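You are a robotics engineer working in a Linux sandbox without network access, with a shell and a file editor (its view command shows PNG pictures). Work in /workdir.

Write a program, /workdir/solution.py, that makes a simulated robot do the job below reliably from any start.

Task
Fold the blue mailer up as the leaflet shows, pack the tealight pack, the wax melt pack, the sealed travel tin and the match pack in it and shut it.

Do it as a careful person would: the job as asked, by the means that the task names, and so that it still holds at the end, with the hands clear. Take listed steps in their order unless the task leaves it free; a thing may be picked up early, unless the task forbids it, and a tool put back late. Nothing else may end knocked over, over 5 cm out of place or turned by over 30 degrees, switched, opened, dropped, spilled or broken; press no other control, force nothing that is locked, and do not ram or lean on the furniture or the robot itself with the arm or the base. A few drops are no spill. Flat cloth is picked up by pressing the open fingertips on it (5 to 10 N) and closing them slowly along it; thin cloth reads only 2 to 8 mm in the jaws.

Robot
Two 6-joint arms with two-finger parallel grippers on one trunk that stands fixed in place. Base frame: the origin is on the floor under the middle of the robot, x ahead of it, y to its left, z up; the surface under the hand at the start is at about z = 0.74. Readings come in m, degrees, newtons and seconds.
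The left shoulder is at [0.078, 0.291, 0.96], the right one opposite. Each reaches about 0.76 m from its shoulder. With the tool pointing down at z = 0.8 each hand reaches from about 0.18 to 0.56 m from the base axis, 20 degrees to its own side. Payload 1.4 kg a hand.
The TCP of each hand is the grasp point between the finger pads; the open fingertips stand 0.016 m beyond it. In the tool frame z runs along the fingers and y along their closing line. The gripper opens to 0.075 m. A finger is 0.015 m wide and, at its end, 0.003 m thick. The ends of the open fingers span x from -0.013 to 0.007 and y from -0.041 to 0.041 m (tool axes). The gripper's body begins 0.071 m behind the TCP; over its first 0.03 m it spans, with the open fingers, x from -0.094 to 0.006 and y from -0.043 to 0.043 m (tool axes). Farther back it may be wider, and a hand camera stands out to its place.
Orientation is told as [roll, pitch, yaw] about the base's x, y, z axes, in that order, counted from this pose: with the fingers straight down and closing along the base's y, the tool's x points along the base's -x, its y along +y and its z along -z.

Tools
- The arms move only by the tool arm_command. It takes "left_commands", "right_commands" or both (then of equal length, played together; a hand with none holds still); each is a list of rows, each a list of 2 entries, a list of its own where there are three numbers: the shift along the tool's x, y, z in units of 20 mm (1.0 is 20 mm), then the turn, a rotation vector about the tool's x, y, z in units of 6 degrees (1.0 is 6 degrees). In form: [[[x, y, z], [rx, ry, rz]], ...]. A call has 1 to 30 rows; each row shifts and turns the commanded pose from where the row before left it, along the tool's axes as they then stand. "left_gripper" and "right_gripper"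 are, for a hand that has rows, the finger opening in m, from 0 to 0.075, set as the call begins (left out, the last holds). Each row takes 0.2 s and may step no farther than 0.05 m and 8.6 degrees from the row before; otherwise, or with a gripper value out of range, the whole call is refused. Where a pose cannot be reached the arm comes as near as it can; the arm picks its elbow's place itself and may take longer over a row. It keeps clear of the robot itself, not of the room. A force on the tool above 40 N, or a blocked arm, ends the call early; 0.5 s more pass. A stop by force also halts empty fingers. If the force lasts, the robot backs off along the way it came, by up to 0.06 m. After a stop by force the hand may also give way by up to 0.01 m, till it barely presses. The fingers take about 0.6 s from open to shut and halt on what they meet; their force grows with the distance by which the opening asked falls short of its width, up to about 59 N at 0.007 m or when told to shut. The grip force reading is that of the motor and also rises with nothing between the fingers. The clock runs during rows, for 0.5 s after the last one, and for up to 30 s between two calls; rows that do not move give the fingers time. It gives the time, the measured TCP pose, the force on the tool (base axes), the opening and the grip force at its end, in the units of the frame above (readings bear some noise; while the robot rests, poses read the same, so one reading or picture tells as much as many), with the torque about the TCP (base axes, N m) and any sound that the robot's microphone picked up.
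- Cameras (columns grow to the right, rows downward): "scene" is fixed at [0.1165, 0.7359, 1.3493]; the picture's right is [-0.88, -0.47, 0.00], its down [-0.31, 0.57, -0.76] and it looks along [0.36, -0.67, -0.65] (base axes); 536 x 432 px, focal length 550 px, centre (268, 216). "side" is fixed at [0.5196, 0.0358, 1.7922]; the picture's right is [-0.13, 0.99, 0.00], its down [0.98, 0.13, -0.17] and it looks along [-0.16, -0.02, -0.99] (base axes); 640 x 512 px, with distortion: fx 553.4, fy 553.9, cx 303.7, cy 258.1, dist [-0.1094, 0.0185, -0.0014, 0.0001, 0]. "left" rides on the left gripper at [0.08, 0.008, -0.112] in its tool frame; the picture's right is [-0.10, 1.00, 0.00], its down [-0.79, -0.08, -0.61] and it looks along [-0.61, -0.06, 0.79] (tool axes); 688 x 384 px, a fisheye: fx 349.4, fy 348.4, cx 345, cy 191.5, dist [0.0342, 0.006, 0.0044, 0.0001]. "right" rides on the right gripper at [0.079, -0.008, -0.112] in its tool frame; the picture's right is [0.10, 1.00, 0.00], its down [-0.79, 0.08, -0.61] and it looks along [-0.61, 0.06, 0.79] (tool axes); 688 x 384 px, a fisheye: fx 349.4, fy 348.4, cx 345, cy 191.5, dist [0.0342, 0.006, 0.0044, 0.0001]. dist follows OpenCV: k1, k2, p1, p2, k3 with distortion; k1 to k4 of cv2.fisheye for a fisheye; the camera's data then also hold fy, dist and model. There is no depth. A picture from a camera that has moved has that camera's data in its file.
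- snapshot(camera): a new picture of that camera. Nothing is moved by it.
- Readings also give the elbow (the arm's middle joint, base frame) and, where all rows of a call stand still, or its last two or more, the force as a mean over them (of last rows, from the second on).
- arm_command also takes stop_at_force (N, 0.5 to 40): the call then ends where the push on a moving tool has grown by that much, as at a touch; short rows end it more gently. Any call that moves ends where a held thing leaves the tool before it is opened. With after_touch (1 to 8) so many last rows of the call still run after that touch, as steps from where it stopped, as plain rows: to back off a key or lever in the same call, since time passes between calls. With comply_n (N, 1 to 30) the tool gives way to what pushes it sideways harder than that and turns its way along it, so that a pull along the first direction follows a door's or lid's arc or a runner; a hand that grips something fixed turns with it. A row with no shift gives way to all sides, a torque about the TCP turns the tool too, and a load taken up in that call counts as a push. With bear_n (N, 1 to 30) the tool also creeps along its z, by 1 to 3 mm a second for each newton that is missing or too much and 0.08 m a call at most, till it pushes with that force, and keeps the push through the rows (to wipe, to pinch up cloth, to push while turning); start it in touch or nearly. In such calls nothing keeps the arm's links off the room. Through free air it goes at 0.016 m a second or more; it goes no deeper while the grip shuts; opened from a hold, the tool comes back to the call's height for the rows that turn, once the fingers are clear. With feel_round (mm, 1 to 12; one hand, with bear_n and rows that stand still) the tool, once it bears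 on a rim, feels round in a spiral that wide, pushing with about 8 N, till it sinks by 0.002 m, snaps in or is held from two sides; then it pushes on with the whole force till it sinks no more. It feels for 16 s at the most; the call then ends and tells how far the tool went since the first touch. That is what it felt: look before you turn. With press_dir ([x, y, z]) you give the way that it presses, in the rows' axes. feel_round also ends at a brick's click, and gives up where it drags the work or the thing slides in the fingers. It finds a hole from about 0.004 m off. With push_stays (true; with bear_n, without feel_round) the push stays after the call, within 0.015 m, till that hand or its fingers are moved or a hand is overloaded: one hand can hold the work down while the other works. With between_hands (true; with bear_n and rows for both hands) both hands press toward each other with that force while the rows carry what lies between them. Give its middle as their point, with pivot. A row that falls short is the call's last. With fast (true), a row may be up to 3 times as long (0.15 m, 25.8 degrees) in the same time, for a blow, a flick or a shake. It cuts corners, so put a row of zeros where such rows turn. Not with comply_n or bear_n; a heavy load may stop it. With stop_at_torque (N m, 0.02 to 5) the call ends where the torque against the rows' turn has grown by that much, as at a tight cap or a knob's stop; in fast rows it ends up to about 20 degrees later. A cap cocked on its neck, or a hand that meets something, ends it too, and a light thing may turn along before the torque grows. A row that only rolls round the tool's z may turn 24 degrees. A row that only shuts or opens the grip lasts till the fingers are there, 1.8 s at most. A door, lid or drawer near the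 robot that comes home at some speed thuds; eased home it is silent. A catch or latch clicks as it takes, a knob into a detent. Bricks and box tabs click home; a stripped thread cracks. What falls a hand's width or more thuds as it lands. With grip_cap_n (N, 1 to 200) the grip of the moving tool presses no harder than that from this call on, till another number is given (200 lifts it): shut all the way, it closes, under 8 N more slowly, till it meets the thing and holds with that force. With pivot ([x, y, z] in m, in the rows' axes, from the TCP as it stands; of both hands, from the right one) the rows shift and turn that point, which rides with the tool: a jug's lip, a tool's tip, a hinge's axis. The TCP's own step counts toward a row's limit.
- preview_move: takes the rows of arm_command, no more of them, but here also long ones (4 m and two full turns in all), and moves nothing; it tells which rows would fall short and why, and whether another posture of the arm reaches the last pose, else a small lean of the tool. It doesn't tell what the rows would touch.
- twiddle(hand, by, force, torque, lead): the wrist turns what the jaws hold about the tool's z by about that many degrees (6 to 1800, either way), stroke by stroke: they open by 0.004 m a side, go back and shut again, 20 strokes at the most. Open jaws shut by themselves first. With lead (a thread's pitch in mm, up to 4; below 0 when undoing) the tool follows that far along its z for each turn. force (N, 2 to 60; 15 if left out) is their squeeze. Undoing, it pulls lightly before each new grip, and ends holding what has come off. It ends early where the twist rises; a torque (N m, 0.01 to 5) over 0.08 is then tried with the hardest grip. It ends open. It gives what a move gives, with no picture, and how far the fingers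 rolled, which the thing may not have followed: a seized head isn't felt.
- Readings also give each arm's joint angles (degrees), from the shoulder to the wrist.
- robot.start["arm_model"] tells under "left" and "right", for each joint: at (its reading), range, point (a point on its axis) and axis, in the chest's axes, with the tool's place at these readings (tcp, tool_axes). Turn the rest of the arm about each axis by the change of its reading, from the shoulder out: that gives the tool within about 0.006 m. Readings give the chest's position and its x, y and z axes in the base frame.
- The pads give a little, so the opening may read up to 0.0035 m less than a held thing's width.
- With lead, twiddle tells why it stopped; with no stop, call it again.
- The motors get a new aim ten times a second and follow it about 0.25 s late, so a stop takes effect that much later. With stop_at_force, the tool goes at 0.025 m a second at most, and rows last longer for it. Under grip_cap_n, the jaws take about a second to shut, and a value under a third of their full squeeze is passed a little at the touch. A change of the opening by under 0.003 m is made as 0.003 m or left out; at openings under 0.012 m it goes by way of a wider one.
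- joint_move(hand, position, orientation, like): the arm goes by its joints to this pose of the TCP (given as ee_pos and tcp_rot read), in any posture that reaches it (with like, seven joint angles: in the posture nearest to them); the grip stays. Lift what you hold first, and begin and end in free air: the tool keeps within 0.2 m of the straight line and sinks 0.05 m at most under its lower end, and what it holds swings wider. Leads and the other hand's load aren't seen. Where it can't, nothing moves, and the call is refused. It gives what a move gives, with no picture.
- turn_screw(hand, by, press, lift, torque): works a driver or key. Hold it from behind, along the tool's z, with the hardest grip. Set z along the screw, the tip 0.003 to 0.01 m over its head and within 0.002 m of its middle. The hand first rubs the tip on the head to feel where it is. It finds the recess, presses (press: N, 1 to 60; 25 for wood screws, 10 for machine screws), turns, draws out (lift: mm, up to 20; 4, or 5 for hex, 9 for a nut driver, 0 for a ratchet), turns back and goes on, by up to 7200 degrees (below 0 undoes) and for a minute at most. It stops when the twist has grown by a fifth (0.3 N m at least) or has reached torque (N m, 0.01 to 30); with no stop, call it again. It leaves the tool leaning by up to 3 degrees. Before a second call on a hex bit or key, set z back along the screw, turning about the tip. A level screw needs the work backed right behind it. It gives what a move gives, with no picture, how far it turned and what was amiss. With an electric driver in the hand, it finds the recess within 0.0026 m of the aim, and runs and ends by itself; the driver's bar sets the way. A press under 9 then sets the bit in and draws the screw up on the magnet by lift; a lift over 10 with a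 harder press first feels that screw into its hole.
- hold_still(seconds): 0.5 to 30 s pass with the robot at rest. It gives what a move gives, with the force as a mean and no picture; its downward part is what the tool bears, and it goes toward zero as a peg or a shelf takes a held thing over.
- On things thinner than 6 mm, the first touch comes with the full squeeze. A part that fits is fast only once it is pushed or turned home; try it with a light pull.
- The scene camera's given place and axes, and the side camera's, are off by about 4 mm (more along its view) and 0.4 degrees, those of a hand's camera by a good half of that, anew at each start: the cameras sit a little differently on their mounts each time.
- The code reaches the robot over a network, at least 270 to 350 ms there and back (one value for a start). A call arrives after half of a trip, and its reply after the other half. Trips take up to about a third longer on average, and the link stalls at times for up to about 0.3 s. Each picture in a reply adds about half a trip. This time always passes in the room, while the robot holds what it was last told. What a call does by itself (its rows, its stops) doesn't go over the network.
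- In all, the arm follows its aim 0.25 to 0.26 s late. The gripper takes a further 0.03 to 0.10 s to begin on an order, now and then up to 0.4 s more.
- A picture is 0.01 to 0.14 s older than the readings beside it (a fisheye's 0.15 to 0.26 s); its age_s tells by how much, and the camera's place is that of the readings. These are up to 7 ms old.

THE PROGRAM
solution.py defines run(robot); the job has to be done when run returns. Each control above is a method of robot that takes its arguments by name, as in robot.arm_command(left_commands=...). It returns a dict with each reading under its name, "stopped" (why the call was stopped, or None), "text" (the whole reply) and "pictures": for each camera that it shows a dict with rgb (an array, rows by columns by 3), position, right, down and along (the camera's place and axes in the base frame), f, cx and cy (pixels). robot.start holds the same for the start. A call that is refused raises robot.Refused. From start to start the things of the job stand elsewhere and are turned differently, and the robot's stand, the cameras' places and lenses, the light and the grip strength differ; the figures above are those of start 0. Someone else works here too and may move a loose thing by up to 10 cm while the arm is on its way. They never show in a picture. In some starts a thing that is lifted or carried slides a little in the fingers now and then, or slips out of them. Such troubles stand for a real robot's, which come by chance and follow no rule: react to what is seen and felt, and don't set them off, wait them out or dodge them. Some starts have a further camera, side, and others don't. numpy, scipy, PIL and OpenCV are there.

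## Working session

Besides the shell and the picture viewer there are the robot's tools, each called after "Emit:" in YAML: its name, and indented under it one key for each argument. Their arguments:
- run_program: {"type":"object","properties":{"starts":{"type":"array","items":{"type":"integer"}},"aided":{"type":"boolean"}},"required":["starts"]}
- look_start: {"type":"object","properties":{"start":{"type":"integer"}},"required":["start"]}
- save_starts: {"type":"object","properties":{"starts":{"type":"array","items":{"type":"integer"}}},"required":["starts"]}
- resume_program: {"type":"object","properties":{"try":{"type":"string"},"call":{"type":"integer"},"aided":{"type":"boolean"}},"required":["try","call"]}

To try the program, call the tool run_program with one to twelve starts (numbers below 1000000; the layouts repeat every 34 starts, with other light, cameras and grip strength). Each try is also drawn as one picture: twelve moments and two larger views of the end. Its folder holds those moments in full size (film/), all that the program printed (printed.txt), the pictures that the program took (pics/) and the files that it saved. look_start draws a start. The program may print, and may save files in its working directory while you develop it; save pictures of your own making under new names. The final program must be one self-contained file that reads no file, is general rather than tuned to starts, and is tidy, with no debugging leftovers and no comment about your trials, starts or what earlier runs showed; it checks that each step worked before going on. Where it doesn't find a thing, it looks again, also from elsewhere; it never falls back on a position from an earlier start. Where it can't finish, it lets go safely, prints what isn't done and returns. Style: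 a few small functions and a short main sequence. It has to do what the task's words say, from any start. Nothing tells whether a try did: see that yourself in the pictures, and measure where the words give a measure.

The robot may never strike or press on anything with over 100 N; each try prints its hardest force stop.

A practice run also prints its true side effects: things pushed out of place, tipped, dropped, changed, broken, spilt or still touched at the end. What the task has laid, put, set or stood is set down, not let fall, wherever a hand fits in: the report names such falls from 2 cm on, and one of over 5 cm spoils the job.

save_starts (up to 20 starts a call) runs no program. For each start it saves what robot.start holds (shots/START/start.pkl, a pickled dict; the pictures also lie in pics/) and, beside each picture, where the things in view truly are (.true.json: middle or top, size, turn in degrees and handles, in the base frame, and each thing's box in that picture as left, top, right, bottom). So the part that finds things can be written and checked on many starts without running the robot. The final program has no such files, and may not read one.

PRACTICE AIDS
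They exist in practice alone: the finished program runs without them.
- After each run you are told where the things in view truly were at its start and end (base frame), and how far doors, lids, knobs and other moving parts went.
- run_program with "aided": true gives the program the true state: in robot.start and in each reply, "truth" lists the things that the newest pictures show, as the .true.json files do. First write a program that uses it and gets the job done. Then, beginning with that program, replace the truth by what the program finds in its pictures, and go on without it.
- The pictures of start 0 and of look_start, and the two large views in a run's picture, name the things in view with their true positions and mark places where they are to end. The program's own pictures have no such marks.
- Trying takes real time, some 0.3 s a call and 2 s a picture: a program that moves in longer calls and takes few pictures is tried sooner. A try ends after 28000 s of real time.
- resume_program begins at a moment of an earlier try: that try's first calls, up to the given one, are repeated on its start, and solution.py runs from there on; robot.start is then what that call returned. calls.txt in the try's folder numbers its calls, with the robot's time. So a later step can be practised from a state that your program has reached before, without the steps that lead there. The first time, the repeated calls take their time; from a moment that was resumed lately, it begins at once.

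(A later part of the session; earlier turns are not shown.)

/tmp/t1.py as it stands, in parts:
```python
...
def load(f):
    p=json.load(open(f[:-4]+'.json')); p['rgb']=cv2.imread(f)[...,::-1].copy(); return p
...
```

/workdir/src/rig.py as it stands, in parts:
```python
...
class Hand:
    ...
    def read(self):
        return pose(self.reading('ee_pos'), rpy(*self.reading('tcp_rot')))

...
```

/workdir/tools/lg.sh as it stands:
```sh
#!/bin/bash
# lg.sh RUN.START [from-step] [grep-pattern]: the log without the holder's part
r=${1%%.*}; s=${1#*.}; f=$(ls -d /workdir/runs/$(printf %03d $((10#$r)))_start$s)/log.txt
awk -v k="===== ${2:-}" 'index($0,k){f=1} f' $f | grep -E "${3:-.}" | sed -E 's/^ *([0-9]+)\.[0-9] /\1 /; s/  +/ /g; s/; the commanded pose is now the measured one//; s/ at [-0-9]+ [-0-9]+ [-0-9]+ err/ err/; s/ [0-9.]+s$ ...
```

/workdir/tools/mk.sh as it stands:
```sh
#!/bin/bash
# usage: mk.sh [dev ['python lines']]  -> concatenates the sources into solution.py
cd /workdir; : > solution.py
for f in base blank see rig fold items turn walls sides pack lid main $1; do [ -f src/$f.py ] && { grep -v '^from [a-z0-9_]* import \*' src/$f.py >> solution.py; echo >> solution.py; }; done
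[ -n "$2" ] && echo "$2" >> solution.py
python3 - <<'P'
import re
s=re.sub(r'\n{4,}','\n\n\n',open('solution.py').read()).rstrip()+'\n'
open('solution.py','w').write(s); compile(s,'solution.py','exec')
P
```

View /workdir/view/a.png

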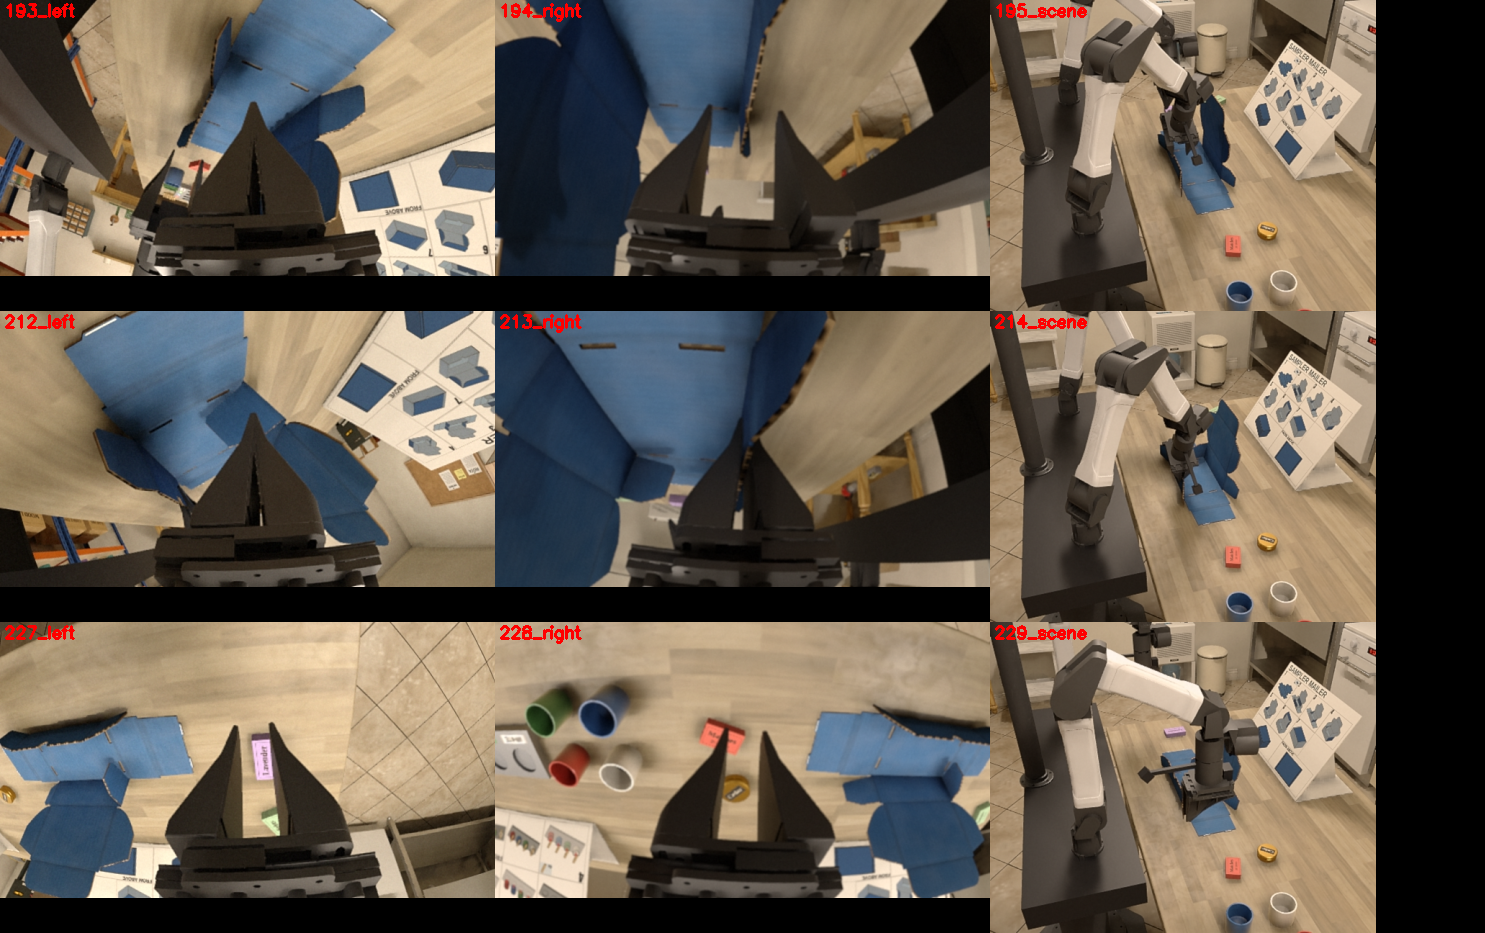

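```bash
cd /workdir; cat src/dev.py | head -150; tools/mk.sh dev 'DEV.retry=True; DEV.stop="fold_ears"'
```

```text
from main import *
import pickle, time, sys, traceback, glob
np.set_printoptions(precision=4, suppress=True, linewidth=200)
SHORT = {'front wall': 'front', 'back wall': 'back', 'lid': 'lid', 'tuck flap': 'tuck'}
for _s, _n in (('L', 'left'), ('R', 'right')):
    for _k, _v in {'front ear': 'fear', 'back ear': 'bear', 'outer wall': 'outer', 'wall top': 'top', 'inner wall': 'inner', 'lid wing': 'wing'}.items():
        SHORT[_n + ' ' + _k] = _v + _s
class DEV:
    n = 0; calls = 0; truth = {}; fresh = {}; seen = {}; job = None; file = None; matched = 0; stop = None; resume = None; start = None; peeks = (); experiment = None; call = None; retry = False; cams = ('scene',)
def caller():
    f, o = sys._getframe(1), []
    while f:
        n = f.f_code.co_name
        if n not in ('work', 'help', 'move', 'send', 'play', 'run', 'dev_run', 'go', '<listcomp>', '<lambda>', 'view', 'arm_command', 'snapshot', 'look', 'joint_move', 'odd') and not n.startswith('dev_'):
            o.append(n)
        f = f.f_back
        if len(o) == 2 or f is None or f.f_code.co_name == 'dev_run': break
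    return '/'.join(o[::-1])
def log(*a):
    print('%6.1f c%d' % (DEV.job.rig.last['clock'] if DEV.job else 0, DEV.calls), *a, file=DEV.file, flush=True)
class Spy:
    def __init__(s, robot): s.robot, s.start, s.Refused = robot, robot.start, robot.Refused
    def odd(s, r):
        DEV.calls += 1
        odd = [l for l in r['text'].split('\n') if not l.startswith(('clock', 'left_', 'right_', 'chest', 'stopped')) and 'joints allow' not in l and 'stops so far' not in l]
        if odd or r['stopped']: log('!!', caller(), r['stopped'] or '', *odd)
        return r
    def arm_command(s, **k): return s.odd(s.robot.arm_command(**k))
    def joint_move(s, **k): log('joint_move'); return s.odd(s.robot.joint_move(**k))
    def hold_still(s, **k): return s.odd(s.robot.hold_still(**k))
    def snapshot(s, camera):
        r = s.robot.snapshot(camera=camera); DEV.n += 1; DEV.calls += 1
        now = {t['name']: t for t in r.get('truth') or []}; DEV.truth.update(now); DEV.fresh.update(now)
        pic, rig = r['pictures'][camera], DEV.job.rig
        hand = next((h for h in rig.hands.values() if h.name == camera), None)
        p = hand.view(pic)(rig.belief.x) if hand else pic
        pickle.dump(dict(tag=caller(), cam=camera, pic=dict(p, rgb=cv2.imencode('.png', pic['rgb'][..., ::-1], [cv2.IMWRITE_PNG_COMPRESSION, 1])[1]), raw={k: v for k, v in pic.items() if k != 'rgb'},
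                         q=hand and hand.bent(camera_pose(pic) @ np.linalg.inv(hand.mount)), truth=r.get('truth'), true={h: H.true() for h, H in rig.hands.items()},
                         w={h: H.reading('grip_width') for h, H in rig.hands.items()}, x=rig.belief.x.copy(), cov=rig.belief.cov.copy(), clock=rig.last['clock']), open('log_%03d.pkl' % DEV.n, 'wb'))
        return r
def true_angles(T): return {SHORT[k[12:]]: t['now'] for k, t in T.items() if k[12:] in SHORT and 'now' in t}
def versus(job, everything=False):
    B, T = job.belief, DEV.fresh; DEV.fresh = {}; A, p = true_angles(T), B.get('place')
    o = 'at %.0f %.0f %.0f' % (p[0] * 1000, p[1] * 1000, np.degrees(p[2]))
    if 'blue mailer' in T:
        m = T['blue mailer']; o += ' err %.0f %.0f %.0f' % (*(p[:2] - m['centre'][:2]) * 1000, (np.degrees(p[2]) - m['yaw'] + 180) % 360 - 180) + (' TILT%s' % m['tilt'] if m['tilt'] > 1 else '')
    for f, v in B.angles().items():
        t = A.get(f, v)
        if (f in A or everything > 1) and ((abs(t - v) > 4 and everything != 1) or abs(t - DEV.seen.get(f, 0)) > 2.5 or (everything > 1 and abs(t) > 2)):
            o += ' %s=%.0f(%s)' % (f, v, '%.0f' % t if f in A else '?'); DEV.seen[f] = t
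    return o
def wrap(owner, name, after):
    plain = owner[name] if isinstance(owner, dict) else getattr(owner, name)
    def dev_hook(*a, **k):
        t = time.process_time(); r = plain(*a, **k); after(r, time.process_time() - t, *a, **k); return r
    if isinstance(owner, dict): owner[name] = dev_hook
    else: setattr(owner, name, dev_hook)
def dev_update(r, t, B, views, *a):
    DEV.matched = r
    if caller().split('/')[-1] in ('calibrate', 'seek_mailer'): log('#%d' % DEV.n, caller(), 'n%d ag%.2f' % (r, B.agreement(views)), versus(DEV.job))
def dev_look(r, t, job, *a, **k): log('#%d LOOK' % DEV.n, caller(), 'n%d ag%.2f' % (DEV.matched, job.belief.agreement(r)), versus(job), '%.1fs' % t)
def dev_move(r, t, rig, **k):
    job, o = DEV.job, ''
    for h in 'LR':
        if h in k:
            p, F = job.feel(h); g = k[h][-1] if isinstance(k[h], list) else k[h]; g = g[0] if isinstance(g, tuple) else g
            e = np.linalg.inv(job.frame())[:3, :3] @ (apply(rig.hands[h].true(), TIP) - apply(g, TIP)) * 1000
            o += ' | %s %.0f %.0f %.0f e %.0f %.0f %.0f F %.1f %.1f %.1f w%.1f' % (h, *p, *e, *F, rig.hands[h].opening())
    log(' ', caller(), o); save_state(job, None)
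    if caller().split('/')[-1] in DEV.peeks: peek(job, cams=DEV.cams)
def dev_note(r, t, job, views, names, *a):
    o = ''
    for n in names:
        T = DEV.fresh.get(n); p = job.items.get(n)
        o += ' | %s ' % n[:6] + ('%.0f %.0f %.0f' % (p[0] * 1000, p[1] * 1000, np.degrees(p[2])) if n in r else 'unseen')
        if T: o += ' err %.0f %.0f %.0f' % (*(p[:2] - T['centre'][:2]) * 1000, (np.degrees(p[2]) - T['yaw'] + 90) % 180 - 90) if n in r else ' (in view at %s)' % T['centre']
    DEV.fresh = {}; log('#%d ITEM' % DEV.n, caller(), o)
def dev_felt(r, t, arc, near):
    if arc.axes is not None: log('    felt %s %.0f>%.1f T%.1f' % (arc.crease, near, *r))
def dev_wedge(r, t, job): log('    wedge lid %.0f tuck %.0f' % r)
wrap(globals(), 'felt_lid', dev_wedge)
def dev_pause(r, t, rig, s):
    if 'pause' in DEV.peeks: peek(DEV.job, 'paused', DEV.cams)
wrap(Rig, 'pause', dev_pause); wrap(Belief, 'update', dev_update); wrap(Job, 'look', dev_look); wrap(Rig, 'move', dev_move); wrap(globals(), 'note_items', dev_note); wrap(Arc, 'felt', dev_felt)
def dev_withdraw(job, plain=Job.withdraw):
    why = str(sys.exc_info()[1])[:70]; log('!! WITHDRAW', why); print('retry at %.0f c%d:' % (job.rig.last['clock'], DEV.calls), why); peek(job, 'failed', ('scene',)); plain(job)
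Job.withdraw = dev_withdraw
def peek(job, tag='', cams=('scene', 'left', 'right')):
    for c in cams: job.rig.view(c)
    o = versus(job, 2 if tag in ('end', 'failed') else 1); log('#%d PEEK' % DEV.n, tag, o); return o
def save_state(job, k):
    rig = job.rig
    S = dict(k=k, clock=rig.last['clock'], calls=DEV.calls, x=rig.belief.x, cov=rig.belief.cov, fixed=rig.fixed, job={a: b for a, b in job.__dict__.items() if a not in ('rig', 'belief', 'room')}, room=job.room and job.room.__dict__,
             ee=np.r_[rig.last['left_ee_pos'], rig.last['right_ee_pos']], H={h: (H.cmd, H.mount, H.shift, H.kin.__dict__) for h, H in rig.hands.items()})
    if k: pickle.dump(S, open('state_%s_c%d.pkl' % (k, DEV.calls), 'wb'))
    else:
        with open('states.pkl', 'ab') as f: pickle.dump(S, f)
def stream(f):
    with open(f, 'rb') as f:
        while f.peek(1): yield pickle.load(f)
def upgrade(x, cov):
    if len(x) < len(Belief().x):
        x, cov = np.insert(x, 3, 0), np.insert(np.insert(cov, 3, 0, 0), 3, 0, 1); cov[3, 3] = 0.0025
    return x, cov
def load_state(robot):
    ee = np.r_[robot.start['left_ee_pos'], robot.start['right_ee_pos']]
    files = glob.glob('/workdir/runs/%s*/%s' % (DEV.resume or '', 'states.pkl' if DEV.experiment else 'state_*_c*.pkl'))
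    S = min((S for f in files for S in stream(f)), key=lambda S: abs(S['clock'] - robot.start['clock']) * 0.0002 + abs(ee - S['ee']).sum() if DEV.call is None else abs(S['calls'] - DEV.call))
    rig = Rig.__new__(Rig); rig.robot, rig.last, rig.belief, rig.fixed, rig.clicks, rig.hands, rig.mishaps = robot, robot.start, Belief(), S['fixed'], 0, {}, 0
    rig.belief.x, rig.belief.cov = upgrade(S['x'], S['cov'])
    for h, (cmd, mount, shift, kin) in S['H'].items():
        H = rig.hands[h] = Hand.__new__(Hand); H.rig, H.name, H.cmd, H.mount, H.shift = rig, NAME[h], cmd, mount, shift
        H.kin = Kin.__new__(Kin); H.kin.__dict__.update(kin)
    job = Job(rig); job.__dict__.update(S['job']); job.room = Room.__new__(Room); job.room.__dict__.update(S['room']); DEV.calls = S['calls']
    print('resumed', S['k'], S['calls'], 'clock', S['clock'], robot.start['clock'], 'ee off %.4f' % abs(ee - S['ee']).max())
    return job, S['k'] and [s.__name__ for s in STEPS].index(S['k'])
def dev_run(robot):
    DEV.file = open('log.txt', 'w'); robot = Spy(robot)
    job, first = load_state(robot) if robot.start['clock'] > 1 else (Job(Rig(robot)), 0)
    DEV.job = job; steps = [DEV.experiment] if DEV.experiment and robot.start['clock'] > 1 else STEPS[first:]
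    for step in steps:
        if step in STEPS[1:]: save_state(job, step.__name__)
        log('=====', step.__name__)
        try:
            attempt(job, step) if DEV.retry else step(job)
        except (Failed, robot.Refused) as why:
            log('FAILED', why); print('FAILED in', step.__name__, 'at', job.rig.last['clock'], str(why)[:90]); peek(job, 'failed'); return
        except Exception:
            print(traceback.format_exc()[-900:]); log(traceback.format_exc()); return
        if step.__name__ == DEV.stop: break
    if step in STEPS[:-1]: save_state(job, STEPS[STEPS.index(step) + 1].__name__)
    print('END', job.rig.last['clock']); peek(job, 'end')
run = dev_run
```

Emit:
run_program:
  starts: [63]
  aided: true

```text
start 63: the program ran to its end; ended at 478 s after 263 calls; force stops 1, the hardest at 63 N; side effects: sampler box front is still touched; picture: runs/076_start63/film.png
truly, at the start (base frame, m): blue mailer middle [0.316, 0.024, 0.741], turned -106.0 degrees; tealight pack middle [0.594, 0.351, 0.749], turned -153.0 degrees; blue mailer inside top [0.32, 0.022, 0.743], turned -106.0 degrees; wax melt pack middle [0.469, 0.274, 0.749], turned -169.0 degrees; sealed travel tin middle [0.406, -0.231, 0.75], turned -178.0 degrees; match pack middle [0.39, -0.353, 0.748], turned 70.0 degrees; blue mailer right outer wall middle [0.282, -0.094, 0.741], turned to -0.0 degrees (shut 90.0, open 0.0); blue mailer right wall top middle [0.273, -0.125, 0.741], turned to 0.0 degrees (shut 90.0, open 0.0); blue mailer right back ear middle [0.367, -0.112, 0.741], turned to 0.0 degrees (shut 90.0, open 0.0); blue mailer right inner wall middle [0.264, -0.156, 0.741], turned to 0.0 degrees (shut 90.0, open 0.0); blue mailer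 right front ear middle [0.2, -0.064, 0.741], turned to -0.0 degrees (shut 90.0, open 0.0); blue mailer right lid wing middle [0.456, -0.125, 0.741], turned to 0.0 degrees (shut 90.0, open 0.0); blue mailer back wall middle [0.401, -0.001, 0.741], turned to -0.0 degrees (shut 90.0, open 0.0); blue mailer front wall middle [0.232, 0.048, 0.741], turned to 0.0 degrees (shut 90.0, open 0.0); blue mailer lid middle [0.484, -0.025, 0.741], turned to -0.0 degrees (shut 90.0, open 0.0); blue mailer left back ear middle [0.432, 0.111, 0.741], turned to 0.0 degrees (shut 90.0, open 0.0)
truly, at the end (base frame, m): blue mailer middle [0.406, -0.001, 0.742], turned -90.0 degrees; tealight pack middle [0.594, 0.351, 0.749], turned -153.0 degrees; blue mailer inside top [0.41, -0.001, 0.743], turned -90.0 degrees; wax melt pack middle [0.43, 0.332, 0.749], turned -180.0 degrees; sealed travel tin middle [0.491, -0.332, 0.75], turned 151.0 degrees; match pack middle [0.39, -0.353, 0.748], turned 70.0 degrees; blue mailer left front ear middle [0.373, 0.086, 0.769], turned to 96.0 degrees (shut 90.0, open 0.0); blue mailer front wall middle [0.347, -0.002, 0.77], turned to 90.5 degrees (shut 90.0, open 0.0); blue mailer right wall top middle [0.407, -0.156, 0.742], turned to 0.1 degrees (shut 90.0, open 0.0); blue mailer right inner wall middle [0.407, -0.188, 0.742], turned to -0.0 degrees (shut 90.0, open 0.0); blue mailer right outer wall middle [0.407, -0.124, 0.742], turned to 0.0 degrees (shut 90.0, open 0.0); blue mailer right front ear middle [0.374, -0.089, 0.769], turned to 95.6 degrees (shut 90.0, open 0.0); blue mailer left outer wall middle [0.405, 0.121, 0.742], turned to 0.2 degrees (shut 90.0, open 0.0); blue mailer left back ear middle [0.448, 0.085, 0.776], turned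 to 98.2 degrees (shut 90.0, open 0.0); blue mailer right back ear middle [0.449, -0.087, 0.776], turned to 98.6 degrees (shut 90.0, open 0.0); blue mailer left wall top middle [0.405, 0.153, 0.742], turned to 0.0 degrees (shut 90.0, open 0.0)
truly, parts that move: blue mailer right outer wall turns from 90 (shut) to 0 (open) degrees: -0 at the start, -0 to 0.9 on the way, 0 at the end; blue mailer right wall top turns from 90 (shut) to 0 (open) degrees: 0 at the start, 0 to 0.1 on the way, 0.1 at the end; blue mailer right back ear turns from 90 (shut) to 0 (open) degrees: 0 at the start, -28 to 172 on the way, 98.6 at the end; blue mailer right inner wall turns from 90 (shut) to 0 (open) degrees: 0 at the start, 0 to 0 on the way, -0 at the end; blue mailer right front ear turns from 90 (shut) to 0 (open) degrees: -0 at the start, -42.8 to 165.7 on the way, 95.6 at the end; blue mailer right lid wing turns from 90 (shut) to 0 (open) degrees: 0 at the start, 0 to 0 on the way, 0 at the end; blue mailer back wall turns from 90 (shut) to 0 (open) degrees: -0 at the start, -0 to 147 on the way, 72.8 at the end; blue mailer front wall turns from 90 (shut) to 0 (open) degrees: 0 at the start, 0 to 150.7 on the way, 90.5 at the end
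retry at 417 c227: stopped in row 6 (right hand): the force on the tool passed its limit 
END 474.0
```

```bash
cd /workdir; W=220 tools/lg.sh 76.63 raise_front | tail -12; W=220 tools/lg.sh 76.63 fold_ears; grep -n "!!" runs/076_start63/log.txt | cut -c1-400
```

```text
455 c250 bear | L -49 -57 27 e 1 1 2 F 0.3 0.3 -11.3 w2.3
457 c251 fold_ear | L -49 -57 27 e 1 1 2 F 0.3 0.3 -11.3 w2.3 | R 125 -84 16 e -0 -2 2 F -0.2 0.4 -1.7 w0.0
460 c252 sweep | L -48 -58 27 e 2 0 2 F 0.4 -0.2 -12.4 w2.3 | R 126 -42 16 e -2 -2 2 F -0.5 1.1 -0.8 w0.0
460 c252 felt fear 35>33.4 T1.2
463 c253 sweep | L -48 -58 27 e 2 0 2 F 0.8 0.3 -12.6 w2.3 | R 91 -19 17 e -2 -2 2 F -1.2 0.4 -1.1 w0.0
463 c253 felt fear 95>97.3 T1.2
466 c254 sweep | L -49 -56 28 e 1 2 3 F 0.7 0.8 -12.8 w2.3 | R 57 -33 15 e -2 -3 1 F -0.5 -0.3 -0.6 w0.0
466 c254 felt fear 145>150.4 T0.6
467 c255 fold_ear | L -49 -57 28 e 1 1 3 F 0.8 1.5 -13.9 w2.3 | R 53 -38 15 e -0 -0 1 F -0.9 -1.6 -0.6 w0.0
474 c257 fold_ear | L -49 -57 27 e 1 1 2 F 0.2 0.3 -11.3 w2.3 | R 162 -28 60 e 1 -3 -4 F 0.6 -0.5 2.4 w0.0
474 c260 #82 LOOK fold_ear n460 ag0.98 err 0 0 0 front=90(90) fearL=87(96) bearL=103(98) fearR=80(96) bearR=103(99)
474 c263 #85 PEEK end err 0 0 0 front=90(90) back=72(?) lid=9(?) fearL=87(96) bearL=103(98) fearR=80(96) bearR=103(99)
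275 c155 ===== fold_ears
279 c156 fly | L -37 -298 174 e 3 -1 -1 F -0.1 -0.1 0.3 w0.0
281 c157 hover | R -30 -58 88 e -0 0 3 F -0.1 -0.1 -0.9 w40.0
281 c160 #53 LOOK hover n629 ag0.98 err 2 1 0
284 c161 pinch | R -28 -59 31 e 2 -1 6 F 0.2 -0.2 -1.7 w40.0
287 c162 pinch | R -28 -58 29 e 2 0 4 F 0.2 -0.3 -1.4 w2.3
291 c163 carry | R -61 64 30 e 3 -2 5 F -0.1 -0.4 -2.1 w2.3
292 c164 let_go | R -27 -56 30 e 3 2 5 F 0.4 -0.2 -2.2 w2.3
294 c165 let_go | R -27 -57 30 e 3 1 5 F 0.3 -0.2 -1.9 w40.3
296 c166 let_go | R -31 -60 82 e -1 -2 -3 F -0.5 -0.4 1.7 w40.3
296 c169 #56 LOOK face_robot n602 ag0.97 err -0 1 -0 back=87(83)
301 c170 stand_by | L 173 -40 111 e 3 -0 1 F -0.5 0.4 -1.2 w0.0
302 c171 hover | R -49 -60 83 e 1 -2 -2 F -0.1 -0.1 0.8 w40.3
302 c174 #59 LOOK hover n497 ag0.98 err -0 0 -0
306 c175 pinch | R -48 -57 29 e 2 1 4 F 1.0 0.1 -2.0 w40.3
308 c176 pinch | R -48 -58 28 e 2 0 3 F 0.7 0.1 -1.5 w2.0
310 c177 bear | R -48 -58 28 e 2 0 3 F 0.6 0.3 -11.6 w2.0
313 c178 fetch_back_ear | L 114 110 18 e 0 2 4 F -1.3 0.9 -1.0 w0.0 | R -47 -58 28 e 3 0 3 F 0.6 0.4 -11.7 w2.0
316 c179 sweep | L 133 55 12 e -1 -4 -4 F 0.5 -0.3 0.8 w0.0 | R -47 -58 28 e 3 0 3 F 0.5 0.9 -12.8 w2.0
316 c179 felt bear 10>14.7 T0.3
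319 c180 sweep | L 114 23 17 e 4 2 -2 F -1.5 0.5 -0.1 w0.0 | R -48 -58 28 e 2 0 3 F 0.7 0.4 -12.1 w2.0
319 c180 felt bear 70>64.3 T0.9
321 c181 sweep | L 82 16 23 e -1 -0 4 F -2.7 1.5 -1.3 w0.0 | R -48 -58 28 e 2 0 3 F 1.1 0.3 -13.0 w2.0
321 c181 felt bear 108>108.8 T3.0
323 c182 fetch_back_ear | L 184 40 60 e -1 -0 -3 F 0.9 -0.2 1.1 w0.0 | R -48 -58 28 e 2 0 3 F 0.4 0.3 -11.5 w2.0
328 c183 fold_ear | L 133 43 19 e 1 -2 1 F -1.8 3.3 -3.7 w0.0 | R -48 -58 28 e 2 0 3 F 0.5 0.4 -11.6 w2.0
331 c184 sweep | L 96 14 17 e -1 -2 -2 F 0.6 -1.2 1.9 w0.0 | R -48 -57 28 e 2 1 3 F 1.0 0.4 -12.8 w2.0
331 c184 felt bear 88>90.3 T-0.4
333 c185 sweep | L 58 32 21 e 0 2 3 F -0.9 1.2 -1.3 w0.0 | R -48 -57 28 e 2 1 3 F 0.7 0.1 -12.5 w2.0
333 c185 felt bear 145>146.9 T1.5
335 c186 fold_ear | L 44 60 28 e -3 13 11 F -0.8 1.8 -1.4 w0.0 | R -48 -58 28 e 2 0 3 F 0.9 -0.7 -14.2 w2.0
341 c188 fold_ear | L 163 25 68 e 1 0 -1 F -0.0 -0.1 0.4 w0.0 | R -48 -57 28 e 2 1 3 F 0.4 0.4 -11.6 w2.0
341 c191 #62 LOOK fold_ear n494 ag0.99 err 0 1 -1 front=92(90) bearL=100(98)
346 c192 fold_ear | L 149 -78 38 e 24 4 22 F -11.7 4.5 -28.3 w0.0 | R -49 -60 27 e 1 1 2 F 0.3 0.1 -11.1 w2.0
349 c193 sweep | L 130 -31 17 e 2 8 3 F -1.3 0.8 -1.8 w0.0 | R -48 -61 28 e 2 -0 3 F 0.4 -0.3 -12.3 w2.0
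349 c193 felt fear 35>42.6 T1.4
352 c194 sweep | L 90 -16 16 e -2 0 4 F -1.4 0.7 -1.9 w0.0 | R -48 -61 27 e 2 -0 2 F 0.9 0.4 -12.6 w2.0
352 c194 felt fear 95>98.2 T1.4
354 c195 sweep | L 56 -33 14 e -4 -4 1 F -0.4 -0.2 -0.6 w0.0 | R -49 -60 27 e 2 1 2 F 0.7 0.9 -12.6 w2.0
354 c195 felt fear 145>152.0 T0.4
356 c196 fold_ear | L 51 -42 15 e -2 -5 1 F -0.9 -0.9 -1.2 w0.0 | R -49 -60 27 e 1 1 2 F 0.7 1.4 -13.6 w2.0
362 c198 fold_ear | L 162 -27 60 e 1 -2 -3 F 0.2 -0.1 1.2 w0.0 | R -49 -60 27 e 2 1 2 F 0.2 0.2 -11.0 w2.0
362 c201 #65 LOOK fold_ear n468 ag0.99 err 0 1 -0 fearL=76(96)
366 c202 let_go | R -48 -60 27 e 2 1 2 F 0.2 -0.0 -1.0 w2.0
368 c203 let_go | R -48 -60 27 e 2 1 2 F 0.0 -0.2 -0.6 w40.0
370 c204 let_go | R -49 -63 92 e 1 -2 -3 F -0.8 -0.3 1.7 w40.0
372 c205 stand_by | R 170 -39 112 e 0 1 2 F -0.2 -0.3 -0.7 w40.0
373 c206 hover | L -51 -59 86 e -1 -1 1 F 0.3 0.5 -1.1 w40.0
373 c209 #68 LOOK hover n534 ag0.97 err -0 0 -1 front=92(87) fearL=76(96)
377 c210 pinch | L -49 -57 30 e 1 1 5 F 1.0 0.7 -3.0 w40.0
379 c211 pinch | L -49 -57 30 e 1 1 5 F 1.0 0.7 -3.0 w2.3
381 c212 bear | L -49 -57 30 e 1 1 5 F 0.9 0.7 -13.0 w2.3
384 c213 fetch_back_ear | L -49 -57 30 e 1 1 5 F 0.8 0.7 -13.0 w2.3 | R 113 111 13 e -0 2 6 F -0.9 0.5 -1.2 w0.0
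387 c214 sweep | L -49 -57 30 e 1 1 5 F 0.8 1.3 -14.1 w2.3 | R 132 58 13 e -3 -3 -3 F 1.5 -1.5 1.2 w0.0
387 c214 felt bear 10>13.8 T1.6
390 c215 sweep | L -49 -57 30 e 1 1 5 F 1.5 1.1 -14.5 w2.3 | R 107 21 25 e -4 -3 -0 F 0.0 -0.6 0.6 w0.0
390 c215 felt bear 70>75.8 T0.2
391 c216 sweep | L -49 -56 30 e 1 2 5 F 1.1 0.6 -13.6 w2.3 | R 82 19 27 e -0 -1 1 F -1.1 0.3 -0.6 w0.0
391 c216 felt bear 108>108.2 T1.2
394 c217 fetch_back_ear | L -49 -57 30 e 1 1 5 F 0.8 0.7 -12.9 w2.3 | R 182 42 63 e -3 -1 -3 F 2.3 -1.4 1.3 w0.0
398 c218 fold_ear | L -49 -57 30 e 1 1 5 F 0.8 0.7 -13.0 w2.3 | R 131 47 22 e -1 -1 3 F -1.6 2.3 -3.3 w0.0
401 c219 sweep | L -49 -56 30 e 1 2 5 F 1.4 0.8 -14.3 w2.3 | R 95 18 25 e -3 -2 -1 F 0.3 -0.8 1.2 w0.0
401 c219 felt bear 88>92.3 T-0.2
404 c220 sweep | L -49 -57 30 e 1 1 5 F 0.9 0.4 -13.3 w2.3 | R 57 33 25 e -0 0 2 F -0.5 0.9 -1.2 w0.0
404 c220 felt bear 145>145.4 T1.2
405 c221 fold_ear | L -49 -58 30 e 1 0 5 F 1.1 -0.4 -15.2 w2.3 | R 44 60 28 e -3 11 9 F -0.5 1.5 -1.4 w0.0
412 c223 fold_ear | L -49 -57 30 e 1 1 5 F 0.8 0.7 -12.9 w2.3 | R 159 30 74 e -3 1 0 F 0.9 -2.2 2.3 w0.0
412 c226 #71 LOOK fold_ear n479 ag0.97 err -1 1 -0 front=93(90) fearL=76(96) bearR=101(99)
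412 c227 !! fold_ear stopped in row 6 (right hand): the force on the tool passed its limit at 63 N (the readings are from after the stop)
416 c227 !! WITHDRAW stopped in row 6 (right hand): the force on the tool passed its limit 
416 c228 #72 PEEK failed err -2 1 -0 front=93(90) back=75(?) lid=5(?) tuck=2(?) fearL=76(96) bearL=100(98) fearR=-19(-16) bearR=101(99)
433 c235 fly | R 327 -122 172 e -2 1 -2 F 0.3 -0.3 2.0 w18.0
433 c235 joint_move
437 c237 fly | L -330 -129 176 e 1 -2 1 F 0.2 0.1 -0.6 w20.3
437 c237 joint_move
438 c242 #76 LOOK regain n1092 ag0.96 err 0 1 -0 fearL=76(96)
444 c243 stand_by | R 173 -41 110 e 3 -1 0 F -0.4 0.1 -0.6 w18.0
447 c244 hover | L -52 -59 85 e -2 -1 0 F 0.4 0.0 -0.5 w40.3
447 c247 #79 LOOK hover n531 ag0.97 err 0 1 -0 front=93(87) fearL=86(96) bearL=103(98)
451 c248 pinch | L -50 -57 27 e 0 1 2 F 0.7 -0.0 -1.1 w40.3
453 c249 pinch | L -49 -57 27 e 1 1 2 F 0.3 0.2 -1.2 w2.3
455 c250 bear | L -49 -57 27 e 1 1 2 F 0.3 0.3 -11.3 w2.3
457 c251 fold_ear | L -49 -57 27 e 1 1 2 F 0.3 0.3 -11.3 w2.3 | R 125 -84 16 e -0 -2 2 F -0.2 0.4 -1.7 w0.0
460 c252 sweep | L -48 -58 27 e 2 0 2 F 0.4 -0.2 -12.4 w2.3 | R 126 -42 16 e -2 -2 2 F -0.5 1.1 -0.8 w0.0
460 c252 felt fear 35>33.4 T1.2
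463 c253 sweep | L -48 -58 27 e 2 0 2 F 0.8 0.3 -12.6 w2.3 | R 91 -19 17 e -2 -2 2 F -1.2 0.4 -1.1 w0.0
463 c253 felt fear 95>97.3 T1.2
466 c254 sweep | L -49 -56 28 e 1 2 3 F 0.7 0.8 -12.8 w2.3 | R 57 -33 15 e -2 -3 1 F -0.5 -0.3 -0.6 w0.0
466 c254 felt fear 145>150.4 T0.6
467 c255 fold_ear | L -49 -57 28 e 1 1 3 F 0.8 1.5 -13.9 w2.3 | R 53 -38 15 e -0 -0 1 F -0.9 -1.6 -0.6 w0.0
474 c257 fold_ear | L -49 -57 27 e 1 1 2 F 0.2 0.3 -11.3 w2.3 | R 162 -28 60 e 1 -3 -4 F 0.6 -0.5 2.4 w0.0
474 c260 #82 LOOK fold_ear n460 ag0.98 err 0 0 0 front=90(90) fearL=87(96) bearL=103(98) fearR=80(96) bearR=103(99)
474 c263 #85 PEEK end err 0 0 0 front=90(90) back=72(?) lid=9(?) fearL=87(96) bearL=103(98) fearR=80(96) bearR=103(99)
232: 412.3 c227 !! fold_ears/fold_ear stopped in row 6 (right hand): the force on the tool passed its limit at 63 N (the readings are from after the stop); the commanded pose is now the measured one
233: 416.7 c227 !! WITHDRAW stopped in row 6 (right hand): the force on the tool passed its limit 
```

```bash
cd /workdir; cat > /tmp/ear.py <<'E'
import glob,re,pickle,numpy as np,sys
sys.path.insert(0,'/workdir/src')
for d in sorted(glob.glob('/workdir/runs/07[0-9]_start*')+glob.glob('/workdir/runs/06[89]_start*')):
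    try: L=open(d+'/log.txt').read().split('\n')
    except: continue
    o=[]
    for i,l in enumerate(L):
        if re.search(r'felt fear 35>',l):
            prev=L[i-2]
            m=[x for x in re.findall(r'\| ([LR]) (\S+) (\S+) (\S+) e (\S+) (\S+) (\S+) F (\S+) (\S+) (\S+) w(\S+)',prev) if float(x[1])>0]
            if m: m=m[0]; o.append('%s e(%s %s %s) F%.0f'%(m[0],*m[4:7],np.linalg.norm(np.float32(m[7:10]))))
    # true ear angles before
    ang={}
    for f in sorted(glob.glob(d+'/log_*.pkl'))[45:80]:
        S=pickle.load(open(f,'rb'))
        if 'fold_ear' in S['tag'] or 'hover' in S['tag'] or 'face' in S['tag']:
            for t in S['truth'] or []:
                if 'front ear' in t['name'] and t['now']<20 and t['now']<-0.5: ang[t['name'][12]]=(round(t['now']),)
    print(d[14:],o,ang)
E
python3 /tmp/ear.py
```

```text
068_start1 ['L e(-1 -1 1) F1', 'R e(3 2 2) F3'] {'r': (-12,), 'l': (-13,)}
068_start11 ['R e(-0 -0 1) F1', 'L e(1 1 1) F1'] {'l': (-11,), 'r': (-11,)}
068_start15 ['R e(-2 -1 3) F2', 'L e(-3 1 3) F2'] {'l': (-12,), 'r': (-12,)}
068_start17 ['L e(-0 1 4) F4', 'R e(2 -2 1) F2'] {'r': (-9,), 'l': (-9,)}
068_start19 ['L e(-4 -1 1) F1', 'R e(2 1 -1) F0'] {'r': (-11,), 'l': (-11,)}
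068_start2 ['L e(-0 -1 1) F1', 'R e(1 -2 4) F6'] {'r': (-1,), 'l': (-1,)}
068_start26 ['L e(1 0 -3) F2', 'R e(0 -0 1) F2'] {'r': (-11,), 'l': (-11,)}
068_start3 ['L e(-1 -1 2) F3', 'R e(3 2 4) F5'] {'r': (-9,), 'l': (-9,)}
068_start6 ['R e(4 -1 1) F2', 'L e(0 2 2) F2'] {'l': (-11,), 'r': (-11,)}
068_start7 ['L e(1 2 -3) F4', 'R e(2 1 -0) F0'] {'r': (-9,), 'l': (-9,)}
068_start8 ['L e(-0 2 5) F4', 'R e(1 -2 2) F2'] {'r': (-10,), 'l': (-10,)}
068_start9 ['L e(-2 -0 1) F0', 'R e(1 -2 -0) F0'] {'r': (-11,), 'l': (-11,)}
069_start1 ['L e(3 -0 1) F3', 'R e(1 -1 2) F3'] {'r': (-11,), 'l': (-11,)}
069_start15 ['R e(-1 -3 -2) F4', 'L e(1 1 4) F4'] {'l': (-12,), 'r': (-12,)}
069_start17 ['L e(-3 2 2) F1', 'R e(1 -2 2) F2'] {'r': (-3,), 'l': (-3,)}
069_start19 ['L e(-4 -2 4) F3', 'R e(-1 0 1) F1'] {'r': (-14,), 'l': (-14,)}
069_start20 ['L e(2 1 4) F5', 'R e(2 -0 2) F3'] {'r': (-2,), 'l': (-2,)}
069_start21 ['R e(1 -0 2) F2', 'L e(3 -3 2) F3'] {'l': (-16,), 'r': (-16,)}
069_start22 ['R e(3 -0 1) F2', 'L e(-1 -2 1) F1'] {'l': (-12,), 'r': (-12,)}
069_start23 ['R e(-0 -1 0) F0', 'L e(1 3 1) F1'] {'l': (-10,), 'r': (-10,)}
069_start25 ['R e(-2 0 4) F4', 'L e(2 1 1) F2'] {'r': (-8,), 'l': (-8,)}
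069_start27 ['L e(3 0 2) F2', 'R e(2 -2 1) F1'] {'r': (-11,), 'l': (-11,)}
069_start28 ['L e(0 0 2) F1', 'R e(-0 -3 3) F4'] {'r': (-15,), 'l': (-15,)}
069_start7 ['L e(1 -0 -4) F4', 'R e(3 1 0) F1'] {'r': (-9,), 'l': (-9,)}
070_start22 [] {}
071_start0 ['R e(-1 -4 -1) F1', 'L e(-3 3 4) F3'] {'l': (-12,), 'r': (-12,)}
071_start10 ['L e(-2 -1 1) F1', 'R e(2 2 0) F1'] {'r': (-10,), 'l': (-10,)}
071_start14 ['R e(0 1 0) F0', 'L e(-4 -2 1) F1'] {'l': (-7,), 'r': (-7,)}
071_start16 ['L e(-2 -4 1) F1', 'R e(3 -1 -0) F0'] {'r': (-12,), 'l': (-12,)}
071_start17 ['L e(-0 -3 3) F2', 'R e(4 1 0) F2'] {'r': (-10,), 'l': (-10,)}
071_start18 [] {}
071_start24 ['R e(-0 -1 2) F2', 'L e(3 0 4) F5'] {'l': (-10,), 'r': (-10,)}
071_start29 ['L e(2 -2 3) F4', 'R e(2 1 0) F1'] {'r': (-12,), 'l': (-12,)}
071_start30 ['R e(-1 -0 3) F3', 'L e(2 2 2) F2'] {'l': (-8,), 'r': (-8,)}
071_start31 ['R e(-1 0 2) F1', 'L e(1 2 2) F3'] {'l': (-12,), 'r': (-12,)}
071_start32 ['R e(-2 -4 0) F2', 'L e(-1 -2 2) F3'] {'l': (-11,), 'r': (-12,)}
071_start33 ['L e(1 -4 -1) F1', 'R e(3 1 1) F2'] {'r': (-13,), 'l': (-13,)}
072_start22 [] {}
074_start40 ['R e(1 -1 -2) F1', 'L e(1 3 2) F2'] {'l': (-11,), 'r': (-11,)}
074_start44 ['L e(1 1 0) F1', 'R e(3 -3 1) F2'] {'r': (-11,), 'l': (-11,)}
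074_start45 ['R e(-0 2 -1) F2', 'L e(0 -2 -1) F1'] {'l': (-9,), 'r': (-9,)}
074_start46 ['L e(-3 -1 1) F0', 'R e(1 -4 1) F1'] {'r': (-9,), 'l': (-9,)}
074_start47 ['R e(0 -1 6) F6', 'L e(1 -1 1) F2'] {'l': (-10,), 'r': (-10,)}
074_start48 ['R e(1 0 2) F3', 'L e(4 0 -0) F1'] {'l': (-10,), 'r': (-10,)}
074_start49 ['R e(0 0 2) F1', 'L e(1 1 -0) F1'] {'l': (-11,), 'r': (-11,)}
074_start50 ['L e(-2 -1 4) F4', 'R e(-2 -4 -1) F1'] {'r': (-10,), 'l': (-10,)}
074_start52 ['R e(-1 -0 -0) F1', 'L e(0 -0 2) F2'] {'l': (-9,), 'r': (-9,)}
074_start53 ['L e(-3 2 6) F5', 'R e(-2 0 2) F2'] {'r': (-9,), 'l': (-9,)}
074_start54 ['L e(1 2 4) F4', 'R e(-0 -1 1) F2'] {'r': (-11,), 'l': (-12,)}
074_start55 ['R e(3 1 4) F6', 'L e(-3 -3 1) F1'] {'l': (-12,), 'r': (-12,)}
076_start63 ['L e(24 4 22) F31', 'R e(-0 -2 2) F2'] {'r': (-15,), 'l': (-18,)}
```

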